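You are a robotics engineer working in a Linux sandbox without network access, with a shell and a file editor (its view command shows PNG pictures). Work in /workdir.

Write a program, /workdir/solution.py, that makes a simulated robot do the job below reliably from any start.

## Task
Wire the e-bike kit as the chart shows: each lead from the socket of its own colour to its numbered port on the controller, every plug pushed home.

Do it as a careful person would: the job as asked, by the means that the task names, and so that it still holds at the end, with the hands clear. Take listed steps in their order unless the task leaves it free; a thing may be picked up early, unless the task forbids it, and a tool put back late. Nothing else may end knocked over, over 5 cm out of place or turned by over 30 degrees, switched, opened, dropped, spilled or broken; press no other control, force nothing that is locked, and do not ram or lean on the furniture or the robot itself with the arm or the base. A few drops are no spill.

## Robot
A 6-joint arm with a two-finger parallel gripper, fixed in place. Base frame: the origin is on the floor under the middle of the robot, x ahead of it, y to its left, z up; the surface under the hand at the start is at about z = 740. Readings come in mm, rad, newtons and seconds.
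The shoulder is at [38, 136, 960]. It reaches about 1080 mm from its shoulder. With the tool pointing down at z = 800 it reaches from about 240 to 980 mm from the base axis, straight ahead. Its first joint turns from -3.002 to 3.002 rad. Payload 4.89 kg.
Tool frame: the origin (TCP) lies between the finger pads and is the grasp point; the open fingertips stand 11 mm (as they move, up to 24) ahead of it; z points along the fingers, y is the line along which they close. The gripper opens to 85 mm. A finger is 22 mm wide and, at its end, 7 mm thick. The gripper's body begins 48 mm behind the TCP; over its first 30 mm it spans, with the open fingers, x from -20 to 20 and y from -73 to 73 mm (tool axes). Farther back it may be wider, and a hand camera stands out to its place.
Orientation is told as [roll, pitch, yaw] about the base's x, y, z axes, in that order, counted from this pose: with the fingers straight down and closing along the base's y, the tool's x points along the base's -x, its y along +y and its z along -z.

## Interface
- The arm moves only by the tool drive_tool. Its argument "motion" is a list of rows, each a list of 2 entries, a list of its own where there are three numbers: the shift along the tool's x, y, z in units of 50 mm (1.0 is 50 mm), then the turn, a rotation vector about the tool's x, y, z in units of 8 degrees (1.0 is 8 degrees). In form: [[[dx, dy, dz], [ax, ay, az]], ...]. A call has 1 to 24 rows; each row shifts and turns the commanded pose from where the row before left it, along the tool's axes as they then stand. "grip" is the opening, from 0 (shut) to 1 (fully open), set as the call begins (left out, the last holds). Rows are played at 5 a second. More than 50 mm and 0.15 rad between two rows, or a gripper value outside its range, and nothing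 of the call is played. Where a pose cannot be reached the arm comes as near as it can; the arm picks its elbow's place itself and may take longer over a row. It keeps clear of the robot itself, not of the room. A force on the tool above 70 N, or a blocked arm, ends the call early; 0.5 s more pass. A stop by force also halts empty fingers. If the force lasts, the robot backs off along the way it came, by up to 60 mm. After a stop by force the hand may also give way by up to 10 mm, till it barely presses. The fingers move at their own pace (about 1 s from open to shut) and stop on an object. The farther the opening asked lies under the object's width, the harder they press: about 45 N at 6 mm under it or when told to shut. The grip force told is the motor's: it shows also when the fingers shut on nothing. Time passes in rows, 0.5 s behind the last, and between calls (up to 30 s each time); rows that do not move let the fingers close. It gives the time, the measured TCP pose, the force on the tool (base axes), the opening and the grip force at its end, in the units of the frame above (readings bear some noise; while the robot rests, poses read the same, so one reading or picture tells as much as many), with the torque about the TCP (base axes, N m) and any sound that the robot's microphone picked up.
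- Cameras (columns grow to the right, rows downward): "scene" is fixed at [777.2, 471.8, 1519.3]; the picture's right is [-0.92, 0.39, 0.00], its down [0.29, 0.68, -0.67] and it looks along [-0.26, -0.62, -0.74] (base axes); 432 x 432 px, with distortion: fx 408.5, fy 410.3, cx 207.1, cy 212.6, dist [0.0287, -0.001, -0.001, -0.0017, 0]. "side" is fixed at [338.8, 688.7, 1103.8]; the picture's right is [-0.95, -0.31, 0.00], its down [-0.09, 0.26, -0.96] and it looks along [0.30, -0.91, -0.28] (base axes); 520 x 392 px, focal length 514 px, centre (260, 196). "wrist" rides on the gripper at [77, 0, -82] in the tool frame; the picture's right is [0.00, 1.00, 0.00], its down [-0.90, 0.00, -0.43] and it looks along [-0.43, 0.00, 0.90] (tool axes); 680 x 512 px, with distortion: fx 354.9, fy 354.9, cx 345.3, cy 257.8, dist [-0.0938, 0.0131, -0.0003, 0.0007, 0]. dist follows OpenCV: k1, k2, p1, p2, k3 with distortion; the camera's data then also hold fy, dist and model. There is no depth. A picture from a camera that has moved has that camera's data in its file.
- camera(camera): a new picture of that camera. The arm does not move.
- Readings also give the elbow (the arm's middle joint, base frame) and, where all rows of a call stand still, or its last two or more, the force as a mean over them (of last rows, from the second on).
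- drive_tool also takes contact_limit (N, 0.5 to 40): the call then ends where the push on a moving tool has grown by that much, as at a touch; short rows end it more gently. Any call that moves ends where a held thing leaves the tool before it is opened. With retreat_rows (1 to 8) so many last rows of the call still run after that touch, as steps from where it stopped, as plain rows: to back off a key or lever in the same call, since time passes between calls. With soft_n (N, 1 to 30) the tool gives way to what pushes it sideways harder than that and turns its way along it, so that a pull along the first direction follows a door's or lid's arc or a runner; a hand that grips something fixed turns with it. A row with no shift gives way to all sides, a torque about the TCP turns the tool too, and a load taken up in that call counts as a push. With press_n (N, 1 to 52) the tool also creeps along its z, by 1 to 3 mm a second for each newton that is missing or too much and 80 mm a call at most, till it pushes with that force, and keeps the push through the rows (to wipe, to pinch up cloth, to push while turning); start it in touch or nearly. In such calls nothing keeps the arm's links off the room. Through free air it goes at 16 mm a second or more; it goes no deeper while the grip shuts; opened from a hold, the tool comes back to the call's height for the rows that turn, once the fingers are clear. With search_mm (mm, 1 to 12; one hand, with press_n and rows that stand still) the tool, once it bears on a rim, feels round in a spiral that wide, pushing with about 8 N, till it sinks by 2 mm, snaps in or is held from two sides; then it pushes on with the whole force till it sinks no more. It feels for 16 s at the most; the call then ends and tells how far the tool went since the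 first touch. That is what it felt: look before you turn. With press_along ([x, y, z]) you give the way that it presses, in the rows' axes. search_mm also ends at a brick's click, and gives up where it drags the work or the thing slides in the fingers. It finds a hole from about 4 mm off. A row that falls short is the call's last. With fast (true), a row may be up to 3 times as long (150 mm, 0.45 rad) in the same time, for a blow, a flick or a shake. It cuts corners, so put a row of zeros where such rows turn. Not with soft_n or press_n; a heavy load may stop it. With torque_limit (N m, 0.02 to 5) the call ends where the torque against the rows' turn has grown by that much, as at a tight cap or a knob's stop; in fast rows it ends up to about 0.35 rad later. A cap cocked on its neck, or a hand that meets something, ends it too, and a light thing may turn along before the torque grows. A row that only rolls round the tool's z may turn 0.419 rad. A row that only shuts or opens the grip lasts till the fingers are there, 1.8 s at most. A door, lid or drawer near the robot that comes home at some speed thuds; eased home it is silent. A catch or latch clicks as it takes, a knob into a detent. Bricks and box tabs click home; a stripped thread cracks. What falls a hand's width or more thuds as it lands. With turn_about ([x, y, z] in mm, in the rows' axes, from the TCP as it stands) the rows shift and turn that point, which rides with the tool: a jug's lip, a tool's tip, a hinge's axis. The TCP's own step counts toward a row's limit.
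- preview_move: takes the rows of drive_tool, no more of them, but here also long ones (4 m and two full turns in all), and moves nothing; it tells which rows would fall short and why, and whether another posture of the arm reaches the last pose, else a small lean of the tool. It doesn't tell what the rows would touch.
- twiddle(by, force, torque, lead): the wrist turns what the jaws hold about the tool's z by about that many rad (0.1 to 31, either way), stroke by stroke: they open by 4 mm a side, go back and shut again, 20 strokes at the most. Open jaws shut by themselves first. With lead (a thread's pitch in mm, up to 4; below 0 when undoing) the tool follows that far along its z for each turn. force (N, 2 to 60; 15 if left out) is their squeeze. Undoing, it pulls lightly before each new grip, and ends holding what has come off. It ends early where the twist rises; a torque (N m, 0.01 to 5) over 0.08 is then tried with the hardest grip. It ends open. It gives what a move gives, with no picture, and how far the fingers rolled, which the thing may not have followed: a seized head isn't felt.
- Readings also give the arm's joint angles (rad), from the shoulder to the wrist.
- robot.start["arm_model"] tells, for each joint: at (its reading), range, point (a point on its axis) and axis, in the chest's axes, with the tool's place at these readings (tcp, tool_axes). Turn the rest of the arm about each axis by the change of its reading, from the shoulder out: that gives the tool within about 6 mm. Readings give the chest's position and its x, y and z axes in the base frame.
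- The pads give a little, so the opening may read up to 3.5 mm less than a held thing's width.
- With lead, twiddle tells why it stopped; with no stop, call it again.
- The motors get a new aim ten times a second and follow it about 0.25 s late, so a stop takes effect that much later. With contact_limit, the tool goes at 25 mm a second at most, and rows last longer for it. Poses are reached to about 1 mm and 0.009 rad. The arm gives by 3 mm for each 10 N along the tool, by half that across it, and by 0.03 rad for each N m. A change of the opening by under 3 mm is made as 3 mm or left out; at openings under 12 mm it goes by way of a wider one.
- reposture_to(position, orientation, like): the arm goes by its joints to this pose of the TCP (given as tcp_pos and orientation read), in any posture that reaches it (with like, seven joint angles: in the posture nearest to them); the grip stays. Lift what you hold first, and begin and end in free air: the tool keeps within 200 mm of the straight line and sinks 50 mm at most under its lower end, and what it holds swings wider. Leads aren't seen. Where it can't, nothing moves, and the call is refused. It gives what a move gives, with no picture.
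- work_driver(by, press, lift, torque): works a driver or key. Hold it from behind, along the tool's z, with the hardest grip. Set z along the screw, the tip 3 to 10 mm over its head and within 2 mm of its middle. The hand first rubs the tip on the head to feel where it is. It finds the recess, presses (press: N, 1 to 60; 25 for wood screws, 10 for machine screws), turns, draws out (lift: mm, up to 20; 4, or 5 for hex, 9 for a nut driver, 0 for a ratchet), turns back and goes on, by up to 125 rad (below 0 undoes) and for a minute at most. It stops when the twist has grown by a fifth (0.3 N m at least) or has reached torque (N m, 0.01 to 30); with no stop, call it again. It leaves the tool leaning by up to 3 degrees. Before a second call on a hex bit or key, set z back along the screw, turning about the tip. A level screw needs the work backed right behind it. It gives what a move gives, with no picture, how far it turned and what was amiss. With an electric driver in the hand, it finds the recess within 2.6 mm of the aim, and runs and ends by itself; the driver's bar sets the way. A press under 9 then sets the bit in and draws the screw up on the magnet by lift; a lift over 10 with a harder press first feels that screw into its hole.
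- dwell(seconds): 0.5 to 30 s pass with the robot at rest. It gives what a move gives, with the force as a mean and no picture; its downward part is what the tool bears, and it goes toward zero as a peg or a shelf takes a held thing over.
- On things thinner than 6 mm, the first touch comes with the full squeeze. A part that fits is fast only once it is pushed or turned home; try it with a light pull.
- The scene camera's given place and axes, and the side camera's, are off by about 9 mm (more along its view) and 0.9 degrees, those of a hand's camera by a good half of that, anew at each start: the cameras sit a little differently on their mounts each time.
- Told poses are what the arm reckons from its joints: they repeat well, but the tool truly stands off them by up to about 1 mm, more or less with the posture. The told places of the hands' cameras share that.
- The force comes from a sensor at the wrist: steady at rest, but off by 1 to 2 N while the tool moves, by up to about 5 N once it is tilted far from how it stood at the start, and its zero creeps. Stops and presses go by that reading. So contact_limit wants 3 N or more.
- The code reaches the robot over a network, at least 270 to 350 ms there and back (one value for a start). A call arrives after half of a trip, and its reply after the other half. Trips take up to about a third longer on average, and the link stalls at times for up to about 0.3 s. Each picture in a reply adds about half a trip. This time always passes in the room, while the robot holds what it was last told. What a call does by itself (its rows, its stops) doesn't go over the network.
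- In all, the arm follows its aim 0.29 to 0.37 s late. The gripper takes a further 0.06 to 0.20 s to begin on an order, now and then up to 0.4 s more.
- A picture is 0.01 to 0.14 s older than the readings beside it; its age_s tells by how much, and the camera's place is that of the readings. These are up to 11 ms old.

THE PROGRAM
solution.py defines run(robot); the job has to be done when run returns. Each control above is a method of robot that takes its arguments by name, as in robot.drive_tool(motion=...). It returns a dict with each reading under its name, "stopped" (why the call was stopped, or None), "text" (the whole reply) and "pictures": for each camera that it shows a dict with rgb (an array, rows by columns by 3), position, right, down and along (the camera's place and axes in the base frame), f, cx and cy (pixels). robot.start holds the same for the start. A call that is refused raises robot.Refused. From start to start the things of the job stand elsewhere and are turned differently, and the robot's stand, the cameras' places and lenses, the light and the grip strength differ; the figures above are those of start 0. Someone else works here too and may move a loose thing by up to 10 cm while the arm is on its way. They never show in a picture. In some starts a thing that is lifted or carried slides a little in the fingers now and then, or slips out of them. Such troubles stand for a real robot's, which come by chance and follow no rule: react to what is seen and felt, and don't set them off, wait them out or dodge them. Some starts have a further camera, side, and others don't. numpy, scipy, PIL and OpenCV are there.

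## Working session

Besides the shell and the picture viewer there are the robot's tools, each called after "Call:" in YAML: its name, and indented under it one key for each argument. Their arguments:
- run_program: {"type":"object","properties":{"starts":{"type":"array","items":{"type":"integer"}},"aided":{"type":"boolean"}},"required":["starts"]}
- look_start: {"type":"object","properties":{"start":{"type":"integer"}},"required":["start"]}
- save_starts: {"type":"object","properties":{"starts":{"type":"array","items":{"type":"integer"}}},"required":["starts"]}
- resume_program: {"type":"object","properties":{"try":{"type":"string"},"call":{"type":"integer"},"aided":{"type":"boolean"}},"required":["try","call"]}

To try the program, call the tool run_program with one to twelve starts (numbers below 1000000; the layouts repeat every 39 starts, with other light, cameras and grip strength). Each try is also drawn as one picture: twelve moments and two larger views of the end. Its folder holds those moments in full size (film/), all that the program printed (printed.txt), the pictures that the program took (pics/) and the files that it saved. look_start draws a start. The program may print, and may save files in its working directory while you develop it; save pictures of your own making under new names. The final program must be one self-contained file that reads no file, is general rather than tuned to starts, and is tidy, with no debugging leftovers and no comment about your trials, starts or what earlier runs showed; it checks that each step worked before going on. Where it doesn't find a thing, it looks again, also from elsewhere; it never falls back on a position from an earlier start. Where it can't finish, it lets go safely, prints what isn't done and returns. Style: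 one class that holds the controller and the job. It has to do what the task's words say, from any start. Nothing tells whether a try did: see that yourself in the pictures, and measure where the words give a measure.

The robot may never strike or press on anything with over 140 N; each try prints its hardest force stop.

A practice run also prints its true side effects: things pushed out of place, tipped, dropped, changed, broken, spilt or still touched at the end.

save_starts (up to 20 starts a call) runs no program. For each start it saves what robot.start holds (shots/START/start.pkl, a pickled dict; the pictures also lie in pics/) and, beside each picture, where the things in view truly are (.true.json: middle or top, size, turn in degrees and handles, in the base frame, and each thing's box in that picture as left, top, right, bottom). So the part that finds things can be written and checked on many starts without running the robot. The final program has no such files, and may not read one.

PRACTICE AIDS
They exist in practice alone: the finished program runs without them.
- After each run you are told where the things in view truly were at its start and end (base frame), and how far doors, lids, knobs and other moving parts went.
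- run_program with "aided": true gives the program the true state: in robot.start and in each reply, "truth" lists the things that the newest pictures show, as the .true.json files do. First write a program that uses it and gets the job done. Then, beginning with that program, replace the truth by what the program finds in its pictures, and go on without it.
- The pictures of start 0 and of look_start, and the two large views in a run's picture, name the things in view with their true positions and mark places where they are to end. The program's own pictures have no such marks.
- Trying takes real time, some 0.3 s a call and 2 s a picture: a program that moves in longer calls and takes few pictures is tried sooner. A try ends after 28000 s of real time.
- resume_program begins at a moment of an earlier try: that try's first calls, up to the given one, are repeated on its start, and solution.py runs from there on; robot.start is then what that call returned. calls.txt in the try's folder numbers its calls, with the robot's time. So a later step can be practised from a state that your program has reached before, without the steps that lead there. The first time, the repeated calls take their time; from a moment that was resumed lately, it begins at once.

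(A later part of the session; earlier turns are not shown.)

```bash
cd /workdir && ls && ls runs | tail -30 && wc -l src/* && cat src/d_job.py
```

```text
dev
pics
runs
shots
solution.py
src
start0
014_start36
014_start38
014_start5
014_start9
015_start22
015_start23
015_start30
015_start5
016_start30
017_start22
018_start1
018_start13
018_start20
018_start26
018_start27
018_start28
018_start32
018_start6
019_start1001
019_start12012
019_start2345
019_start30303
019_start45678
019_start5170
019_start7777
019_start91234
020_start41
020_start42
020_start43
020_start56
  206 src/a_geo.py
   39 src/b_chart.py
  209 src/b_see.py
   55 src/c_arm.py
  614 src/d_job.py
 1123 total


class Setback(Exception):
    """A step did not work out; the job goes on from a fresh look."""


class Wiring:
    """Drives the robot through the job. All poses and points are in the kit's frame once that is found."""

    def __init__(self, robot):
        self.robot = robot
        self.arm = arm_build(robot.start)
        self.frame, self.mount = np.zeros(4), np.zeros(6)
        self.obstacles = np.array([box((-2e3, 2e3), (-2e3, 2e3), (0, 740))])
        self.reading = robot.start
        self.aim = self.pose()
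        self.palette = None
        self.chart = None       # for each lead, counted like the sockets, its port
        self.seen = {}          # for each lead, its loose plugs as they were last seen
        self.curl = [1] * 7     # for each lead, 1 if it bends to the left of the plug taken first, else -1
        self.parked = set()     # the leads that were put aside because they lay on another
        self.spoilt = []        # the poses of grasps that did not work
        self.relaid = [0] * 7   # for each lead, how often it was laid down to be taken afresh
        self.filled = {}        # for each hole with a plug pushed home, the hand's pose and hold as it let go
        self.held = None        # what the fingers hold, and how
        self.snapped = False    # whether the plug in hand was heard to snap in

    # ------------------------------------------------------------ moving

    def pose(self):
        """The measured pose."""
        back = turn("z", -self.frame[3])
        return self.unwound(np.r_[back @ (self.reading["tcp_pos"] - self.frame[:3]), hand_angles(back @ self.told_axes())])

    def told_axes(self):
        return Rotation.from_euler("xyz", self.reading["orientation"]).as_matrix() @ HAND_DOWN

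    def posture(self, pose):
        return arm_posture(self.arm, placed(self.frame, pose[:3]), hand_axes(pose[3] + self.frame[3], *pose[4:]))

    def unwound(self, pose):
        """The pose with its heading counted the way that the last joint turns to it."""
        posture = self.posture(pose)
        near = 180 + posture.swing - posture.roll - self.frame[3]
        return np.r_[pose[:3], near + wrap(pose[3] - near), pose[4:]]

    def gap(self, pose, opening=None):
        """How far the hand and wrist keep from all that is fixed.

        With an opening the fingertips count as well; wide open, they also shun the wired leads, which they could hook.
        """
        joints = (self.posture(pose).joints - self.frame[:3]) @ turn("z", self.frame[3])
        tips = [] if opening is None else [(0, share * (opening + 7), 10, 14) for share in np.linspace(-0.5, 0.5, 5)]
        hand = np.array([*HAND_BALLS, *tips])
        balls = np.vstack([np.c_[pose[:3] + hand[:, :3] @ hand_axes(*pose[3:]).T, hand[:, 3]], np.c_[joints, np.full(3, 66)]])
        plugs = [[HOLES[hole] - [5, 5, 0], HOLES[hole] + [5, 5, 40]] for hole in self.filled]
        loops = [WIRED_SPACE] if opening == 85 and len(self.filled) > 1 else []
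        return clearance(balls, np.array([*self.obstacles, *plugs, *loops]))

    def feasible(self, pose, margin=4.0):
        posture = self.posture(pose)
        return (posture.spare > 6 and posture.out > 150 and abs(posture.roll) < self.arm.roll - 5
                and self.gap(pose) > margin)

    def drawn_in(self, pose):
        """The pose, moved level towards the arm's root as far as its reach needs."""
        for _ in range(40):
            posture = self.posture(pose)
            if posture.spare > 12:
                break
            pose = shifted(pose, -8 * direction(posture.swing - self.frame[3]))
        return pose

    def path(self, poses, step=45.0, turn_step=7.5):
        path = [self.aim]
        for pose in poses:
            path += poses_between(path[-1], self.unwound(pose), step, turn_step)
        return path

    def playable(self, poses):
        rows = motion_rows(self.path(poses, 200, 40))
        return not self.robot.preview_move(motion=rows[:24]).get("would fall short")

    def move(self, *poses, step=45.0, still=0, **options):
        """Goes through the poses. Returns whether a touch, if one is asked for, ended the move."""
        path = self.path(poses, step)
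        path += path[-1:] * still
        for first in range(0, len(path) - 1, 24):
            part = path[first:first + 25]
            self.reading = self.robot.drive_tool(motion=motion_rows(part), **options)
            self.snapped |= "snap" in self.reading["text"]
            off = self.pose() - part[-1]
            if self.reading["stopped"] or np.linalg.norm(off[:3]) > 20 or np.linalg.norm(off[3:]) > 5:
                self.aim = self.pose()
                if self.reading["stopped"] and options.keys() & {"contact_limit", "search_mm"}:
                    return True
                raise Setback(self.reading["stopped"] or "the arm fell short of its aim")
            self.aim = part[-1]
        return False

    def route(self, goal, lowest, opening):
        """Poses that lead to the goal clear of everything, crossing at `lowest` or higher; None without any."""
        margin = min(2, self.gap(self.aim, opening) - 1)
        for height in (lowest, lowest + 70, lowest + 140):
            ends = [shifted(pose, max(height - pose[2], 0) * UP) for pose in (self.aim, self.unwound(goal))]
            poses = [self.drawn_in(pose) for pose in [ends[0]] + poses_between(*ends, 150, 30)] + [goal]
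            clear = all(self.gap(pose, opening) > margin and self.posture(pose).spare > 4 for pose in self.path(poses, 25)[3:])
            if clear and self.playable(poses):
                return poses
        return None

    def travel(self, goals, lowest, opening, **options):
        """Goes to the first of the goals that can be reached, and returns it; None if there is none."""
        for goal in itertools.islice((goal for goal in goals if self.feasible(goal) and self.gap(goal, opening) > 4), 12):
            poses = self.route(goal, lowest, opening)
            if poses:
                self.move(*poses, **options)
                return goal
        return None

    # ------------------------------------------------------------ looking

    def picture(self):
        """A picture of the hand camera, with the camera's place reckoned from the tool's."""
        position = self.reading["tcp_pos"] + self.told_axes() @ EYE
        return dict(self.robot.camera(camera="wrist")["pictures"]["wrist"], position=position)

    def view(self):
        view = make_view(self.picture(), self.mount, self.frame)
        view.pose = self.pose()
        return view

    @staticmethod
    def look_poses(target, distance, heading, tilt):
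        """Poses that show the target a little above the picture's middle, the nearest to the wish first."""
        changes = itertools.product(range(-180, 180, 20), range(-40, 31, 10), (0, 45, 90))
        for swing, lean, farther in sorted(changes, key=lambda c: np.abs([*c, wrap(2 * c[0])]) @ [0.3, 3, 2, 0.35]):
            yield pose_with(EYE + (distance + farther) * turn("y", -17.5) @ UP, target, heading + swing, tilt + lean)

    def looks(self, wishes, lowest=CRUISE):
        """A view for each (target, distance, heading, tilt) that the arm can get to."""
        for wish in wishes:
            if self.travel(self.look_poses(*wish), lowest, 85, grip=1, still=2) is not None:
                yield self.view()

    def find_kit(self):
        """Finds the board, and from its holes the error in the hand camera's mounting."""
        spots = [(680, -140), (680, 200), (600, -400), (450, 0), (850, 0)]
        for view in self.looks(([*spot, 760], 480, 180, 10) for spot in spots):
            frame = find_board(view, view.eye[:2] - [270, 460], view.eye[:2] + [390, 460], 740, np.arange(-40, 41))
            if frame is not None:
                break
        else:
            raise Setback("the board is not in sight")
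        self.adopt(frame)
        sightings = []
        angles = [(300, 180, 20), (190, 180, 0), (260, 90, 20), (230, 40, 10), (260, 270, 20)]
        for picture in (view.picture for view in self.looks((([45, 0, 40], *angle) for angle in angles), lowest=0)):
            view = make_view(picture, self.mount)
            near = find_board(view, frame[:2] - [140, 240], frame[:2] + [240, 240], frame[2], frame[3] + np.arange(-2, 2.1, 0.5))
            if near is not None:
                found = {i: centre_hole(view, hole, i < 7) for i, hole in enumerate(placed(near, HOLES))}
                found = {i: hole for i, hole in found.items() if hole is not None}
                if len(found) > 4:
                    sightings.append((picture, list(found), project(view, np.array(list(found.values())))))
            if len(sightings) > 1:
                self.mount, frame, miss = calibrate(sightings, frame)
        if len(sightings) < 3 or miss > 1:
            raise Setback("the board's holes cannot be measured")
        self.adopt(frame)
        views = [make_view(picture, self.mount, frame) for picture, _, _ in sightings]
        self.palette = read_palette(views)
        return views

    def adopt(self, frame):
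        self.frame = frame
        self.aim = self.pose()
        self.obstacles = np.array([*FITTINGS, box((-2e3, 2e3), (-2e3, 2e3), (-50, 0)),
                                   box((-2e3, 2e3), (-2e3, -535), (0, 2e3)), box((470, 2e3), (-2e3, 2e3), (0, 2e3))])

    def lead_map(self, view, lead):
        """The lead's colour map without the open fingers and the fixed things of that colour."""
        likeness = colour_map(view, self.palette, lead)
        socket = np.array([SOCKETS[lead] - [15, 15, 23], SOCKETS[lead] + [15, 15, 1]])
        for bounds in FITTINGS if lead == self.palette.pale else [socket, FITTINGS[3], *FITTINGS[-6:]]:
            blank_out(view, likeness, corners(bounds))
        for bounds in OPEN_GRIPPER:
            blank_out(view, likeness, view.pose[:3] + corners(bounds) @ hand_axes(*view.pose[3:]).T)
        return likeness

    def learn_chart(self, views):
        labels = port_labels(views)
        if labels is None:
            raise Setback("the ports' numbers cannot be read")
        angles = [(-90, 300, -25), (-150, 260, -15), (-30, 350, -20)]
        for view in self.looks(([360, y, 170], distance, 180, tilt) for y, distance, tilt in angles):
            self.chart = read_chart(view, labels, self.palette)
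            if self.chart is not None:
                return
        raise Setback("the chart cannot be read")

    def holes(self, lead):
        return [self.chart[lead], 7 + lead]

    def anchor(self, lead):
        """The hole that already holds one end of the lead, or None."""
        return next((hole for hole in self.holes(lead) if hole in self.filled), None)

    def suitable(self, lead, plug):
        """Whether the plug can go in next.

        A second one has to lie off the board. A first one should lie flat and let the other end fall in front of the
        controller; those wishes are given up if laying the lead down anew doesn't meet them.
        """
        if self.anchor(lead) is not None:
            return plug.centre[0] < -60 or abs(plug.centre[1]) > 200
        return self.relaid[lead] >= max(not plug.flat, 2 * (abs(PORTS[self.chart[lead], 1] - FALL * plug.curl) > 115))

    def inspect(self, lead, near, heading, lowest):
        """What two pictures, taken side by side across `heading`, show of the lead; None if no loose plug of it."""
        def aside(pose, by):
            return shifted(pose, by * direction(pose[3] + 90))

        firsts = (aside(pose, 65) for pose in self.look_poses(near, 215, heading, 15)
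                  if all(self.feasible(aside(pose, by)) and self.gap(aside(pose, by), 85) > 8 for by in (0, -65)))
        first = self.travel(firsts, lowest, 85, grip=1, still=2)
        if first is None:
            return None
        views = [self.view()]
        self.move(aside(first, -130), still=2)
        views.append(self.view())
        maps = np.array([[self.lead_map(view, any_lead) for any_lead in range(7)] for view in views])
        whole = self.anchor(lead) is None
        seated = [SimpleNamespace(centre=HOLES[hole] + (PLUG_HALF - SEAT) * UP, axis=-UP) for hole in self.filled]
        plugs = loose_plugs(views, maps[:, lead], near, 1 + whole, seated)
        if not plugs:
            return None
        clutter = maps.max(axis=1)
        for plug in plugs:
            plug.lanes = {back: finger_lanes(plug, views, clutter * plug.flat, back) for back in (3, -9, 12)}
            plug.curl = curl_side(plug, [other for other in plugs if other is not plug], views, maps[:, lead])
        grid = level_grid(plugs[0].centre - 190, plugs[0].centre + 190, CABLE_RADIUS)
        plans = np.max([[sample(view, image, grid) for image in images] for view, images in zip(views, maps)], axis=0)
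        pins = [rod(plug.centre + (PLUG_HALF + 3) * plug.axis, plug.heading, PIN_RADIUS) for plug in plugs if plug.flat]
        thin = pins + cable_stretches(plans[lead], grid)
        for part in thin:
            part.lanes = {0: finger_lanes(part, views, clutter, 0)}
        covers = [other for other, area in enumerate(crossings(plans, lead))
                  if area > 20 and whole and self.anchor(other) is None]
        return SimpleNamespace(plugs=plugs, thin=thin, covers=covers, heading=first[3])

    def guesses(self, lead):
        """Places and headings at which to inspect for the lead: the last known first, then from looking around."""
        if self.anchor(lead) is not None:
            yield from ((self.landing(lead) + [0, aside * self.curl[lead], 0], 180) for aside in (0, 130, -110))
            return
        if lead in self.seen:
            yield self.seen.pop(lead)
        spots = [(60, 320), (60, -340), (-160, 0), (-130, -340), (200, -340), (80, 0), (230, 330), (-130, 330)]
        for view in self.looks(([*spot, 0], 430, 180, 10) for spot in spots):
            for other in range(7):
                if other == lead or self.anchor(other) is None:
                    plugs = find_plugs([view], [self.lead_map(view, other)], (-330, -600), (450, 650), flat=True)
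                    if plugs:
                        self.seen[other] = (plugs[0].centre, plugs[0].heading)
            if lead in self.seen:
                yield self.seen.pop(lead)

    def locate(self, lead):
        """The lead's loose plugs, the one to take first in front, its thin parts and the leads that lie on it; or None."""
< truncated lines 315-380 >
...      left, right = part.radius + 4 + part.lanes[back] + abs(skew) / 4
            heading = part.heading + flip + skew
            point = np.array([-FINGER_HALF * tilt / 42, 0, FINGER_END])
            ends = corners(box((-FINGER_HALF, FINGER_HALF), np.array([-1, 1]) * (left + right + 14) / 2, [FINGER_END] * 2))
            spot = part.centre - back * part.axis + (left - right) / 2 * direction(part.heading + 90)
            spot[2] = max(spot[2] - 7, ((point - ends) @ hand_axes(heading, tilt, roll)[2]).max())
            cost += flip / 90 + abs(skew) / 2 + abs(tilt) / 8 + abs(roll) + 15 * np.sqrt(part.lanes[back].sum())
            grasps.append((cost, plug, pose_with(point, spot, heading, tilt, roll), left + right))
        return [grasp[1:] for grasp in sorted(grasps, key=lambda grasp: grasp[0])]

    def approach(self, pose, opening):
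        """The poses that lead down to a grasp, or None."""
        above = self.drawn_in(shifted(pose, 50 * UP))
        poses = self.route(above, 0, opening) if self.feasible(above) else None
        return poses + [shifted(pose, 16 * UP)] if poses and self.playable(poses + [pose]) else None

    def take(self, lead, grasps, firmly):
        """Lifts the lead by the first of the grasps that the hand can get to. Returns whether there was one."""
        fresh = (grasp for grasp in grasps if self.feasible(grasp[1])
                 and not any(np.abs(wrap(grasp[1] - spoilt)).max() < 4 for spoilt in self.spoilt))
        for plug, grasp, opening in itertools.islice(fresh, 12):
            approach = self.approach(grasp, opening)
            if approach:
                break
        else:
            return False
        self.spoilt.append(grasp)
        self.move(self.aim, grip=opening / 85)
        self.move(*approach, step=35, still=2)
        self.aim = self.pose()
        touched = self.move(shifted(grasp, -3 * UP * plug.flat), step=1.5, contact_limit=3.5)
        high = self.pose()[2] - grasp[2]
        if touched and high > (2 if firmly and plug.flat else 5.5):
            raise Setback("the fingers met something beside the plug")
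        self.move(self.aim, grip=0, still=2)
        if self.reading["opening"] < (9 if firmly else 1):
            raise Setback("the fingers missed the plug")
        self.held = self.hold_of(plug.centre + (plug.flat and high < 1.5) * high * UP, plug.axis, self.pose())
        vars(self.held).update(lead=lead, plug=plug, grasp=self.pose(), width=self.reading["opening"])
        if self.anchor(lead) is None:
            self.curl[lead] = plug.curl
        self.move(self.drawn_in(shifted(self.aim, 50 * UP)), step=15)
        self.spoilt.pop()
        return True

    def holding(self):
        return self.held is not None and self.reading["opening"] > 0.6 * self.held.width

    def holding_pose(self, tip, heading, pitch):
        """The pose that brings the held plug's tip to a place, with the plug at that heading and pitch."""
        side = np.sign(self.held.angle)
        return pose_with(self.held.tip, tip, heading + 90 - 90 * side, side * (90 - pitch) - self.held.angle)

    def hoist(self, x, y, heading):
        """Lifts the whole lead off the table and carries it round the board to a place in front of it."""
        ends = [self.drawn_in(self.unwound(np.r_[spot, HANG, way, 10, 0])) for spot, way in ((self.aim[:2], self.aim[3]), ((x, y), heading))]
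        around = [np.r_[-130, np.sign(end[1]) * max(abs(end[1]), 270), np.mean(ends, axis=0)[2:]] for end in ends
                  if end[0] > -100 and abs(end[1]) > 170 and abs(ends[0][1] - ends[1][1]) > 150]
        poses = [ends[0], *around, ends[1]]
        if not self.playable(poses):
            raise Setback("no way leads round the board")
        self.move(*poses, step=30, still=3)

    def landing(self, lead):
        """Where the loose plug of a lead with one end plugged in comes to rest."""
        x, y, _ = HOLES[self.anchor(lead)]
        return np.array([x / 4 - 135, y - FALL * self.curl[lead], 12])

    def spread_out(self, spots):
        """Lowers the held lead onto the freest of the spots. Returns the plug's place and heading, and the pose for it."""
        lead, plug, grasp = self.held.lead, self.held.plug, self.held.grasp
        others = [(place - 70 * direction(heading))[:2] for other, (place, heading) in self.seen.items()
                  if other != lead and self.anchor(other) is None]
        spot = max(spots, key=lambda spot: min([170] + [np.linalg.norm(place - spot) for place in others]))
        for swing, lean in itertools.product((120, 105, 90, 60), (1, 0.5, 0)):
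            heading = 180 - swing * plug.curl
            centre = np.r_[spot, PLUG_RADIUS] + 65 * direction(heading)
            pose = np.r_[placed(np.r_[centre, heading - plug.heading], grasp[:3] - plug.centre),
                         grasp[3] + heading - plug.heading, lean * grasp[4:]]
            pose[2] = max(pose[2], FINGER_END)
            if self.feasible(pose) and self.feasible(np.r_[pose[:2], 150, pose[3], 10, 0]):
                break
        # The other plug touches down to one side and is left there, so that the two come to lie apart.
        x, y, _ = centre - 16 * direction(heading) + (30 + 2 * plug.lanes[3].max()) * direction(heading + 90 * plug.curl)
        self.hoist(x, y, pose[3])
        self.move(shifted(self.aim, -(50 + np.linalg.norm((pose[:3] - centre)[:2])) * UP), shifted(pose, 25 * UP), step=25)
        return centre, heading, pose

    def lay_down(self, spots):
        """Puts what the hand holds on the table, where it can be taken afresh."""
        lead = self.held.lead
        if self.anchor(lead) is None:
            centre, heading, pose = self.spread_out(spots)
        else:
            centre, heading = self.landing(lead), 180
            pose = self.holding_pose(centre + PLUG_HALF * direction(heading, 23), heading, 23)
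            if self.travel([shifted(pose, 25 * UP)], 240 if self.aim[0] > -60 else 0, 12, step=25) is None:
                raise Setback("no way leads back to the table")
        self.move(pose, step=3, contact_limit=4)
        self.seen[lead] = (centre, heading)
        self.let_go()

    def let_go(self):
        """Opens the fingers a little, draws them back and lifts them upright, so that any loop slides off their tips."""
        self.held = None
        opening = min(self.reading["opening"] + 9, 85)
        self.move(self.aim, grip=opening / 85, still=1)
        self.move(self.drawn_in(shifted(self.aim, -60 * hand_axes(*self.aim[3:])[:, 2])), step=5, contact_limit=5)
        for _ in range(4):
            self.travel([self.drawn_in(np.r_[self.aim[:2], CRUISE, self.aim[3], 0, 0])], 0, opening, step=7, contact_limit=5)
            if not self.reading["stopped"]:
                break
            pull = unit(self.reading["wrist_force"] @ turn("z", self.frame[3]))
            self.move(shifted(self.aim, 20 * pull), step=5, contact_limit=5)

    # ------------------------------------------------------------ plugging in

    def carry(self, lead, hole):
        """Brings the held plug to just above the hole, with the hand leaning to where there is room."""
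        curl, anchor = self.curl[lead], self.anchor(lead)
        if anchor is None:
            # Set upright at this heading, the plug makes its lead fall away from the board.
            x, y, across = -160, HOLES[hole, 1] - 10 * curl, 180 - 90 * curl
            self.hoist(x, y, across)
        for heading in itertools.islice(self.push_headings(hole, self.held, self.liked_heading(hole, curl)), 12):
            goal = self.holding_pose(HOLES[hole] + 8 * UP, heading, 90)
            if anchor is None:
                upright = self.holding_pose(HOLES[hole] + [-85, 0, 30], across, 90)
                poses = [np.r_[x, y, 275, across, 20, 0], np.r_[(upright[:2] + [x, y]) / 2, 175, across, 5, 0],
                         upright, shifted(goal, [-45, 0, 8])]
            else:
                # Coming down on the port's side of the socket, the hand keeps the lead's slack behind the fingers.
                low = shifted(goal, [0, -np.clip(HOLES[hole, 1] - HOLES[anchor, 1] + 25, 0, 60), 35])
                poses = [np.r_[(self.aim[0] + HOLES[anchor, 0]) / 2, HOLES[anchor, 1], 240, self.aim[3], 40, 0],
                         np.r_[40, (HOLES[anchor, 1] + low[1]) / 2, 260, heading, 25, 0],
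                         shifted(low, 75 * UP + 30 * direction(heading)), low]
            poses = [self.drawn_in(pose) for pose in poses] + [shifted(goal, 8 * UP), goal]
            if self.playable(poses):
                self.move(*poses, step=20, still=2)
                return heading
        raise Setback("no way leads to the hole")

    def press(self, rim, force):
        """Sinks the held plug under its pose on the hole's rim till it bears that force; returns how deep it got."""
        self.move(shifted(rim, -30 * UP), step=1.6, contact_limit=force)
        return rim[2] - self.pose()[2]

    def feel(self, rim):
        """Lets the plug that stands on the rim feel round for the hole. Returns its pose on the rim above that."""
        for width in (2.5, 7):
            touch = self.aim[2]
            self.move(self.aim, still=4, press_n=9, search_mm=width, press_along=(-UP @ hand_axes(*rim[3:])).tolist())
            self.aim = self.pose()
            if touch - self.aim[2] > 3.2 or "sank" in self.reading["text"] or self.snapped:
                break
        else:
            raise Setback("the plug did not find the hole")
        along = direction(rim[3])
        off = (self.aim - rim)[:3] @ along
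        if abs(off) > 2.5 and not self.snapped:
            # A plug that is off this way has mostly swung between the pads; with its tip in the hole, this rights it.
            self.move(shifted(self.aim, 1.5 * UP), shifted(self.aim, 1.5 * UP - 0.6 * off * along), step=1)
        return np.r_[self.aim[:2], rim[2:]]

    def plug_in(self, hole, heading):
        """Sets the held plug into the hole, pushes till it is heard to snap in, and once more to bottom it."""
        if not self.holding():
            raise Setback("the plug left the fingers")
        rim = self.holding_pose(HOLES[hole], heading, 90)
        self.aim = self.pose()
        self.move(shifted(rim, 4 * UP), step=5, still=2)
        self.aim, self.snapped = self.pose(), False
        if self.press(rim, 16) < 2.8 and not self.snapped:
            rim = self.feel(rim)
        for force in (21, 26, 30):
            if not self.snapped:
                self.press(rim, force)
        if not self.snapped:
            raise Setback("the plug did not go home")
        self.press(rim, 21)
        self.filled[hole] = (self.pose(), self.held)

    def unplug(self, hole):
        """Draws a plug out again and lifts its whole lead out from among the others."""
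        grasp, held = self.filled[hole]
        if self.travel([shifted(grasp, 45 * direction(grasp[3], -30))], CRUISE, 20, grip=20 / 85, still=2) is None:
            raise Setback("the plugged end is out of reach")
        self.aim = self.pose()
        self.move(shifted(grasp, UP), step=4, contact_limit=5)
        self.move(self.aim, grip=0, still=2)
        if self.reading["opening"] < 9:
            self.let_go()
            self.check()
            raise Setback("the fingers missed the plugged end")
        self.held = held
        del self.filled[hole]
        self.move(shifted(self.aim, 30 * UP), step=3)
        self.move(*(np.r_[x, grasp[1], HANG + 110, grasp[3], 10, 0] for x in (grasp[0], -150)), step=25)

    def check(self):
        """Looks the board over, and strikes off the holes that show empty in most views."""
        views = list(self.looks((([50, y, 40], 330, 180, 10) for y in (-90, 0, 90)), lowest=260))
        for hole in list(self.filled):
            if sum(shows_empty(view, HOLES[hole]) for view in views) > 1:
                del self.filled[hole]

    # ------------------------------------------------------------ the job

    def move_lead(self, lead, sight, spots):
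        if sight is None:
            raise Setback("the lead is not in sight")
        if not self.take(lead, self.upright_grasps(sight), firmly=False):
            raise Setback("the lead is out of reach")
        self.lay_down(spots)

    def advance(self, lead):
        """Plugs in one end of the lead, or makes it ready for that: uncovers it, or lays it where it can be taken."""
        hole = next(hole for hole in self.holes(lead) if hole not in self.filled)
        sight = self.locate(lead)
        covers = [other for other in sight.covers if other not in self.parked] if sight else []
        suitable = [plug for plug in sight.plugs if self.suitable(lead, plug)] if sight else []
        if covers:
            self.parked.add(covers[0])
            self.seen.setdefault(covers[0], self.seen[lead])
            self.move_lead(covers[0], self.locate(covers[0]), PARK_SPOTS)
        elif self.take(lead, self.slanted_grasps(suitable, hole), firmly=True):
            self.plug_in(hole, self.carry(lead, hole))
            self.let_go()
        elif self.anchor(lead) is None:
            self.relaid[lead] += 1
            self.move_lead(lead, sight, WORK_SPOTS)
        else:
            self.unplug(self.anchor(lead))
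            self.lay_down(WORK_SPOTS)

    def recover(self):
        """Frees the hand after a setback."""
        if self.holding():
            self.attempt(self.move, self.drawn_in(shifted(self.aim, 40 * UP)), step=10)
            if self.attempt(self.lay_down, WORK_SPOTS):
                return
        if self.held:
            self.seen.pop(self.held.lead, None)
        self.attempt(self.let_go)

    def attempt(self, action, *arguments, **options):
        """Whether the action went through."""
        try:
            action(*arguments, **options)
        except (Setback, self.robot.Refused) as setback:
            print(f"Setback: {setback}.")
            return False
        return True

    def unfinished(self):
        return [lead for lead in range(7) if any(hole not in self.filled for hole in self.holes(lead))]

    def wire(self, lead):
        for _ in range(12):
            if lead in self.unfinished() and not self.attempt(self.advance, lead):
                self.recover()

    def work(self):
        """Wires the leads in the order of their sockets, so that the hand can always lean over empty ones."""
        if not self.attempt(lambda: self.learn_chart(self.find_kit())):
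            print("Not done: no lead is wired.")
            return
        for _ in range(3):
            for lead in self.unfinished():
                self.wire(lead)
            if self.attempt(self.check) and not self.unfinished():
                print("All seven leads are wired.")
                return
        for lead in self.unfinished():
            print(f"Not done: the lead to port {self.chart[lead] + 1}.")


def run(robot):
    Wiring(robot).work()
```

```bash
cd /workdir && cat dev/x2.py dev/x4.py dev/build.sh && cat src/c_arm.py
```

```text
import pickle,time,traceback,sys
N='red green purple blue white yellow orange'.split()
class X(Wiring):
    def __init__(s,r): super().__init__(r); s.log=[]; s.tag=''; s.lead=0; s.rounds=0
    def picture(s):
        p=super().picture(); s.log.append(dict(pic=p,tag=s.tag,pose=s.pose(),frame=s.frame,mount=s.mount,pal=s.palette,held=s.held,filled=set(s.filled),truth=s.reading.get('truth'))); return p
    def tr(s,lead): return [(np.round((t['centre']-s.frame[:3])@turn('z',s.frame[3])).astype(int).tolist(),t['tilt']) for t in s.reading.get('truth',[]) if t['name']==N[lead]+' plug'] or ''
    def say(s,*a): print(f"[{s.reading['time']:.0f} p{len(s.log)}]",*a)
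    def learn_chart(s,v): super().learn_chart(v); s.say(s.frame,s.mount[:3],s.chart)
    def inspect(s,lead,*a):
        s.lead=lead; s.tag=f'insp {lead}'; S=super().inspect(lead,*a); s.tag='look'
        s.say(N[lead],*([f"{p.centre} h{p.heading:.0f} p{p.pitch:.0f} s{p.score:.2f} c{p.curl}"+(f" {p.lanes[3]}" if p.lanes[3].max()>0 else '') for p in S.plugs]+[len(S.thin),S.covers or ''] if S else ['NONE']),s.tr(lead)); return S
    def move(s,*p,**o):
        try: r=super().move(*p,**o)
        except Setback: s.say('  stop',s.pose(),'aim',p[-1],s.reading['opening'],s.reading['wrist_force']); raise
        c=o.get('contact_limit',0)
        if c>=7: s.say('  push',c,r,'depth %.1f'%(p[-1][2]+30-s.pose()[2]),(s.pose()-p[-1])[:2],s.reading['wrist_force'],'snap' in s.reading['text'],s.tr(s.lead))
        elif 'search_mm' in o: s.say('  FEEL',o['search_mm'],(p[-1]-s.pose())[:3],str(s.reading['stopped'])[18:40],s.tr(s.lead))
        elif c in (4,5) and r and s.held is None: s.say('  CAUGHT',s.pose(),s.reading['wrist_force'])
        k=str(s.reading['stopped']).split(': ')[-1][:30]
        if k not in KNOWN: KNOWN.add(k); s.say('  STOPTEXT',s.reading['stopped'],o)
        if 'thud' in s.reading['text']: s.say('  THUD')
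        return r
    def take(s,lead,g,firmly):
        p=super().take(lead,g,firmly)
        if p: s.say('held' if firmly else 'HELD',s.aim,s.held.tip,round(s.held.angle,1),s.reading['opening'],'c',s.curl[lead])
        return p
    def lay_down(s,spots): s.say('lay',spots[0]); super().lay_down(spots)
    def plug_in(s,hole,h):
        s.tag=f'over {s.lead} {hole}'; s.picture(); s.tag='look'
        s.say('over',hole,h,s.tr(s.lead)); super().plug_in(hole,h)
    def unplug(s,hole): s.say('UNPLUG',hole); super().unplug(hole); s.tag='unplugged'; s.picture(); s.tag='look'; s.say('  out',s.reading['opening'])
    def recover(s):
        s.tag='setback'; s.picture(); s.tag='look'; s.say('recover',s.pose(),s.reading['opening']); super().recover()
    def advance(s,lead):
        if s.reading['time']>LIMIT: raise KeyError('time')
        super().advance(lead)
    def check(s):
        s.tag='check'; super().check(); s.say('check',len(s.filled)); s.tag='look'
LIMIT=1600; KNOWN={'None','the force on the tool changed '}
def run(robot):
    np.set_printoptions(precision=1,suppress=True,linewidth=250)
    s=X(robot)
    try: s.work()
    except Exception: print('Trace',traceback.format_exc(limit=-2)[-400:] if s.reading['time']<LIMIT else 'LIMIT')
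    s.say('END',len(s.filled)); pickle.dump(s.log,open('log.pkl','wb')); print(' '*3000)

# drops on purpose: (lead, n-th hole, n-th move within carry, fraction of that move)
PLANS=[[(0,0,0,.25),(1,0,1,.6),(2,1,0,.15),(3,1,0,.55),(5,0,1,.95),(6,1,0,.95)],
       [(0,1,0,.8),(1,0,0,.6),(2,0,1,.8),(3,0,1,.2),(4,1,0,.4),(5,1,0,.75)],
       [(0,0,1,.9),(1,1,0,.95),(3,0,0,.9),(4,0,1,.7),(5,1,0,.3),(6,0,1,.85)],
       [(1,1,0,.45),(2,1,0,.7),(3,0,1,.9),(4,1,0,.9),(5,0,0,.5),(6,1,0,.6)]]
class Y(X):
    plan=None; count=None
    def carry(s,lead,hole):
        if s.plan is None: s.plan=list(PLANS[int(round((s.frame[0]-537)/50))%4])
        s.count=0; s.now=(lead,int(hole>6))
        try: return super().carry(lead,hole)
        finally: s.count=None
    def move(s,*p,**o):
        if s.count is not None:
            d=[q for q in s.plan if q[:3]==(*s.now,s.count)]; s.count+=1
            if d:
                s.plan.remove(d[0]); P=s.path(p,o['step'])[1:]; k=max(int(len(P)*d[0][3]),1)
                super().move(*P[:k],step=45); super().move(*P[k:k+2],grip=.3,still=3); super().move(s.aim,grip=0)
                s.say('DROP',d[0],s.aim,s.reading['opening']); p=P[k+2:] or [P[-1]]; o=dict(o,step=45)
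        return super().move(*p,**o)
X0=X; LIMIT=2200
def run(robot):
    np.set_printoptions(precision=1,suppress=True,linewidth=250)
    s=Y(robot)
    try: s.work()
    except Exception: print('Trace',traceback.format_exc(limit=-2)[-400:] if s.reading['time']<LIMIT else 'LIMIT')
    s.say('END',len(s.filled)); pickle.dump(s.log,open('log.pkl','wb')); print(' '*3000)
#!/bin/bash
# usage: build.sh [extra dev file]
cd /workdir; cat src/[a-z]_*.py $@ > solution.py; cat src/[a-z]_*.py > dev/lib.py


# ---------------------------------------------------------------- the arm

def arm_build(start):
    """The arm's lengths and joint ranges, from the model that the robot tells."""
    model = start["arm_model"]
    chest = np.array(start["chest axes"]).T
    point, across = np.array(model["point"]), np.array(model["axis"][1])

    def length(a, b):
        return np.linalg.norm(np.cross(point[b] - point[a], across))

    return SimpleNamespace(
        root=start["chest position"] + chest @ point[0], upper=length(1, 3), fore=length(3, 4),
        wrist=(point[5] - point[6]) @ model["axis"][5], hand=(model["tcp"] - point[5]) @ model["axis"][6],
        aside=(point[5] - point[0]) @ across, crank=(point[5] - point[4]) @ across,
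        roll=np.degrees(model["range"][6][1]))


def arm_posture(arm, tcp, axes):
    """Where the wrist's joints stand for a tool pose, the reach to spare (mm) and the last joint's angle."""
    centre = tcp - arm.hand * axes[:, 2]
    x, y, _ = centre - arm.root
    swing = np.degrees(np.arctan2(y, x) - np.arcsin(arm.aside / max(np.hypot(x, y), arm.aside)))
    left = direction(swing + 90)
    link = unit(np.cross(axes[:, 2], left))
    second = centre - arm.wrist * link
    first = second - arm.crank * left
    return SimpleNamespace(
        joints=np.array([first, second, centre]), swing=swing, out=(first - arm.root) @ direction(swing),
        spare=arm.upper + arm.fore - np.linalg.norm(first - arm.root),
        roll=np.degrees(np.arctan2(link @ axes[:, 1], -link @ axes[:, 0])))


def clearance(balls, boxes):
    """The least gap between balls (x, y, z, radius) and boxes (low, high)."""
    outside = np.maximum(boxes[:, 0] - balls[:, None, :3], balls[:, None, :3] - boxes[:, 1])
    return (np.linalg.norm(np.maximum(outside, 0), axis=-1) - balls[:, 3:]).min()


def poses_between(start, end, step, turn_step):
    change = end - start
    count = max(1.0, np.linalg.norm(change[:3]) / step, np.linalg.norm(change[3:]) / turn_step)
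    return list(np.linspace(start, end, int(np.ceil(count)) + 1)[1:])


def motion_rows(poses):
    """The rows that lead from each pose to the next."""
    rows = []
    for here, there in zip(poses, poses[1:]):
        axes = hand_axes(*here[3:])
        swing = Rotation.from_matrix(axes.T @ hand_axes(*there[3:])).as_rotvec(degrees=True)
        rows.append([((there - here)[:3] @ axes / 50).tolist(), (swing / 8).tolist()])
    return rows
```

```bash
cd /workdir && sed -n 275,350p src/d_job.py; dev/build.sh dev/x2.py dev/x4.py
```

```text
                sideways = abs(wrap(2 * (best.heading - sight.heading))) > 60
                if np.linalg.norm(best.centre - near) > 70 or (sideways and not best.flat):
                    sight = self.inspect(lead, best.centre, best.heading, 200) or sight
                self.seen[lead] = (np.mean([plug.centre for plug in sight.plugs], axis=0), sight.plugs[0].heading)
                sight.plugs.sort(key=lambda plug: (not self.suitable(lead, plug), -plug.curl))
                return sight
        return None

    # ------------------------------------------------------------ taking and laying down

    def push_headings(self, hole, held, liked):
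        """The headings at which the hand has room to push a plug so held into the hole, the best first."""
        for margin, heading in itertools.product((6, 2), sorted(range(0, 360, 5), key=lambda h: abs(h - liked))):
            if self.feasible(pose_with(held.tip, HOLES[hole] - SEAT * UP, heading, -held.angle), margin):
                yield heading

    def liked_heading(self, hole, curl):
        """At a port the hand leans over the table; at a socket over the empty ones, and away from the lead's port."""
        if hole < 7:
            return 180 - 10 * curl
        return 280 if HOLES[hole, 1] > PORTS[self.chart[hole - 7], 1] + 20 else 260

    @staticmethod
    def hold_of(centre, axis, pose):
        """A plug's tip, and its axis's angle from z towards x, in the frame of a tool that closes on it at this pose."""
        axes = hand_axes(*pose[3:]) * [1, 0, 1]
        axis = unit(axis @ axes)
        return SimpleNamespace(tip=(centre - pose[:3]) @ axes + PLUG_HALF * axis, angle=np.degrees(np.arctan2(axis[0], axis[2])))

    def slanted_grasps(self, plugs, hole):
        """Poses and openings that take one of the plugs from behind, so that the hand can push it into the hole."""
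        choices = itertools.product((35, 43, 50), (0, -12, 12, -24, 24), (0, -25, 25, -50, 50, -90, 90), range(len(plugs)))
        for slant, skew, spin, rank in sorted(choices, key=lambda choice: np.abs(choice) @ [1, 0.9, 0.6, 12]):
            plug = plugs[rank]
            if plug.lanes[3].max() > 1 or abs(spin) > 1.3 * max(plug.pitch, 0):
                continue
            swing = Rotation.from_rotvec(spin * plug.axis, degrees=True).as_matrix()
            up = swing @ direction(plug.heading, plug.pitch - 90)
            spot = plug.centre - 3 * plug.axis
            depth = min(9.0, spot[2] / max(up[2], 0.1))
            angles = hand_angles(swing @ hand_axes(plug.heading + skew, 90 - slant - plug.pitch))
            pose = pose_with([-FINGER_HALF, 0, FINGER_END], spot - depth * up, *angles)
            liked = self.liked_heading(hole, plug.curl)
            if self.feasible(pose):
                heading = next(self.push_headings(hole, self.hold_of(plug.centre, plug.axis, pose), liked), np.inf)
                if abs(heading - liked) < (360 if slant == 35 else 25):
                    yield plug, pose, 19 + abs(skew) / 3

    @staticmethod
    def upright_grasps(sight):
        """Poses and openings that take a plug or else a thin part from above, just to move the lead, the surest first."""
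        parts = [(rank, plug, plug) for rank, plug in enumerate(sight.plugs)]
        for part in sight.thin:
            plug = min(sight.plugs, key=lambda plug: np.linalg.norm(np.cross(part.centre - plug.centre, plug.axis)))
            parts.append((6 + np.linalg.norm(part.centre - plug.centre) / 8, plug, part))
        grasps = []
        for (cost, plug, part), flip, skew, tilt, roll in itertools.product(
                parts, (0, 180), (0, -15, 15, -30, 30), (0, -14, 14, -28, 28, -42, 42), (0, -8, 8)):
            if roll and part is not plug:
                continue
            back = min(part.lanes, key=lambda key: part.lanes[key].sum())
            left, right = part.radius + 4 + part.lanes[back] + abs(skew) / 4
            heading = part.heading + flip + skew
            point = np.array([-FINGER_HALF * tilt / 42, 0, FINGER_END])
            ends = corners(box((-FINGER_HALF, FINGER_HALF), np.array([-1, 1]) * (left + right + 14) / 2, [FINGER_END] * 2))
            spot = part.centre - back * part.axis + (left - right) / 2 * direction(part.heading + 90)
            spot[2] = max(spot[2] - 7, ((point - ends) @ hand_axes(heading, tilt, roll)[2]).max())
            cost += flip / 90 + abs(skew) / 2 + abs(tilt) / 8 + abs(roll) + 15 * np.sqrt(part.lanes[back].sum())
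            grasps.append((cost, plug, pose_with(point, spot, heading, tilt, roll), left + right))
        return [grasp[1:] for grasp in sorted(grasps, key=lambda grasp: grasp[0])]

    def approach(self, pose, opening):
        """The poses that lead down to a grasp, or None."""
        above = self.drawn_in(shifted(pose, 50 * UP))
        poses = self.route(above, 0, opening) if self.feasible(above) else None
        return poses + [shifted(pose, 16 * UP)] if poses and self.playable(poses + [pose]) else None
```

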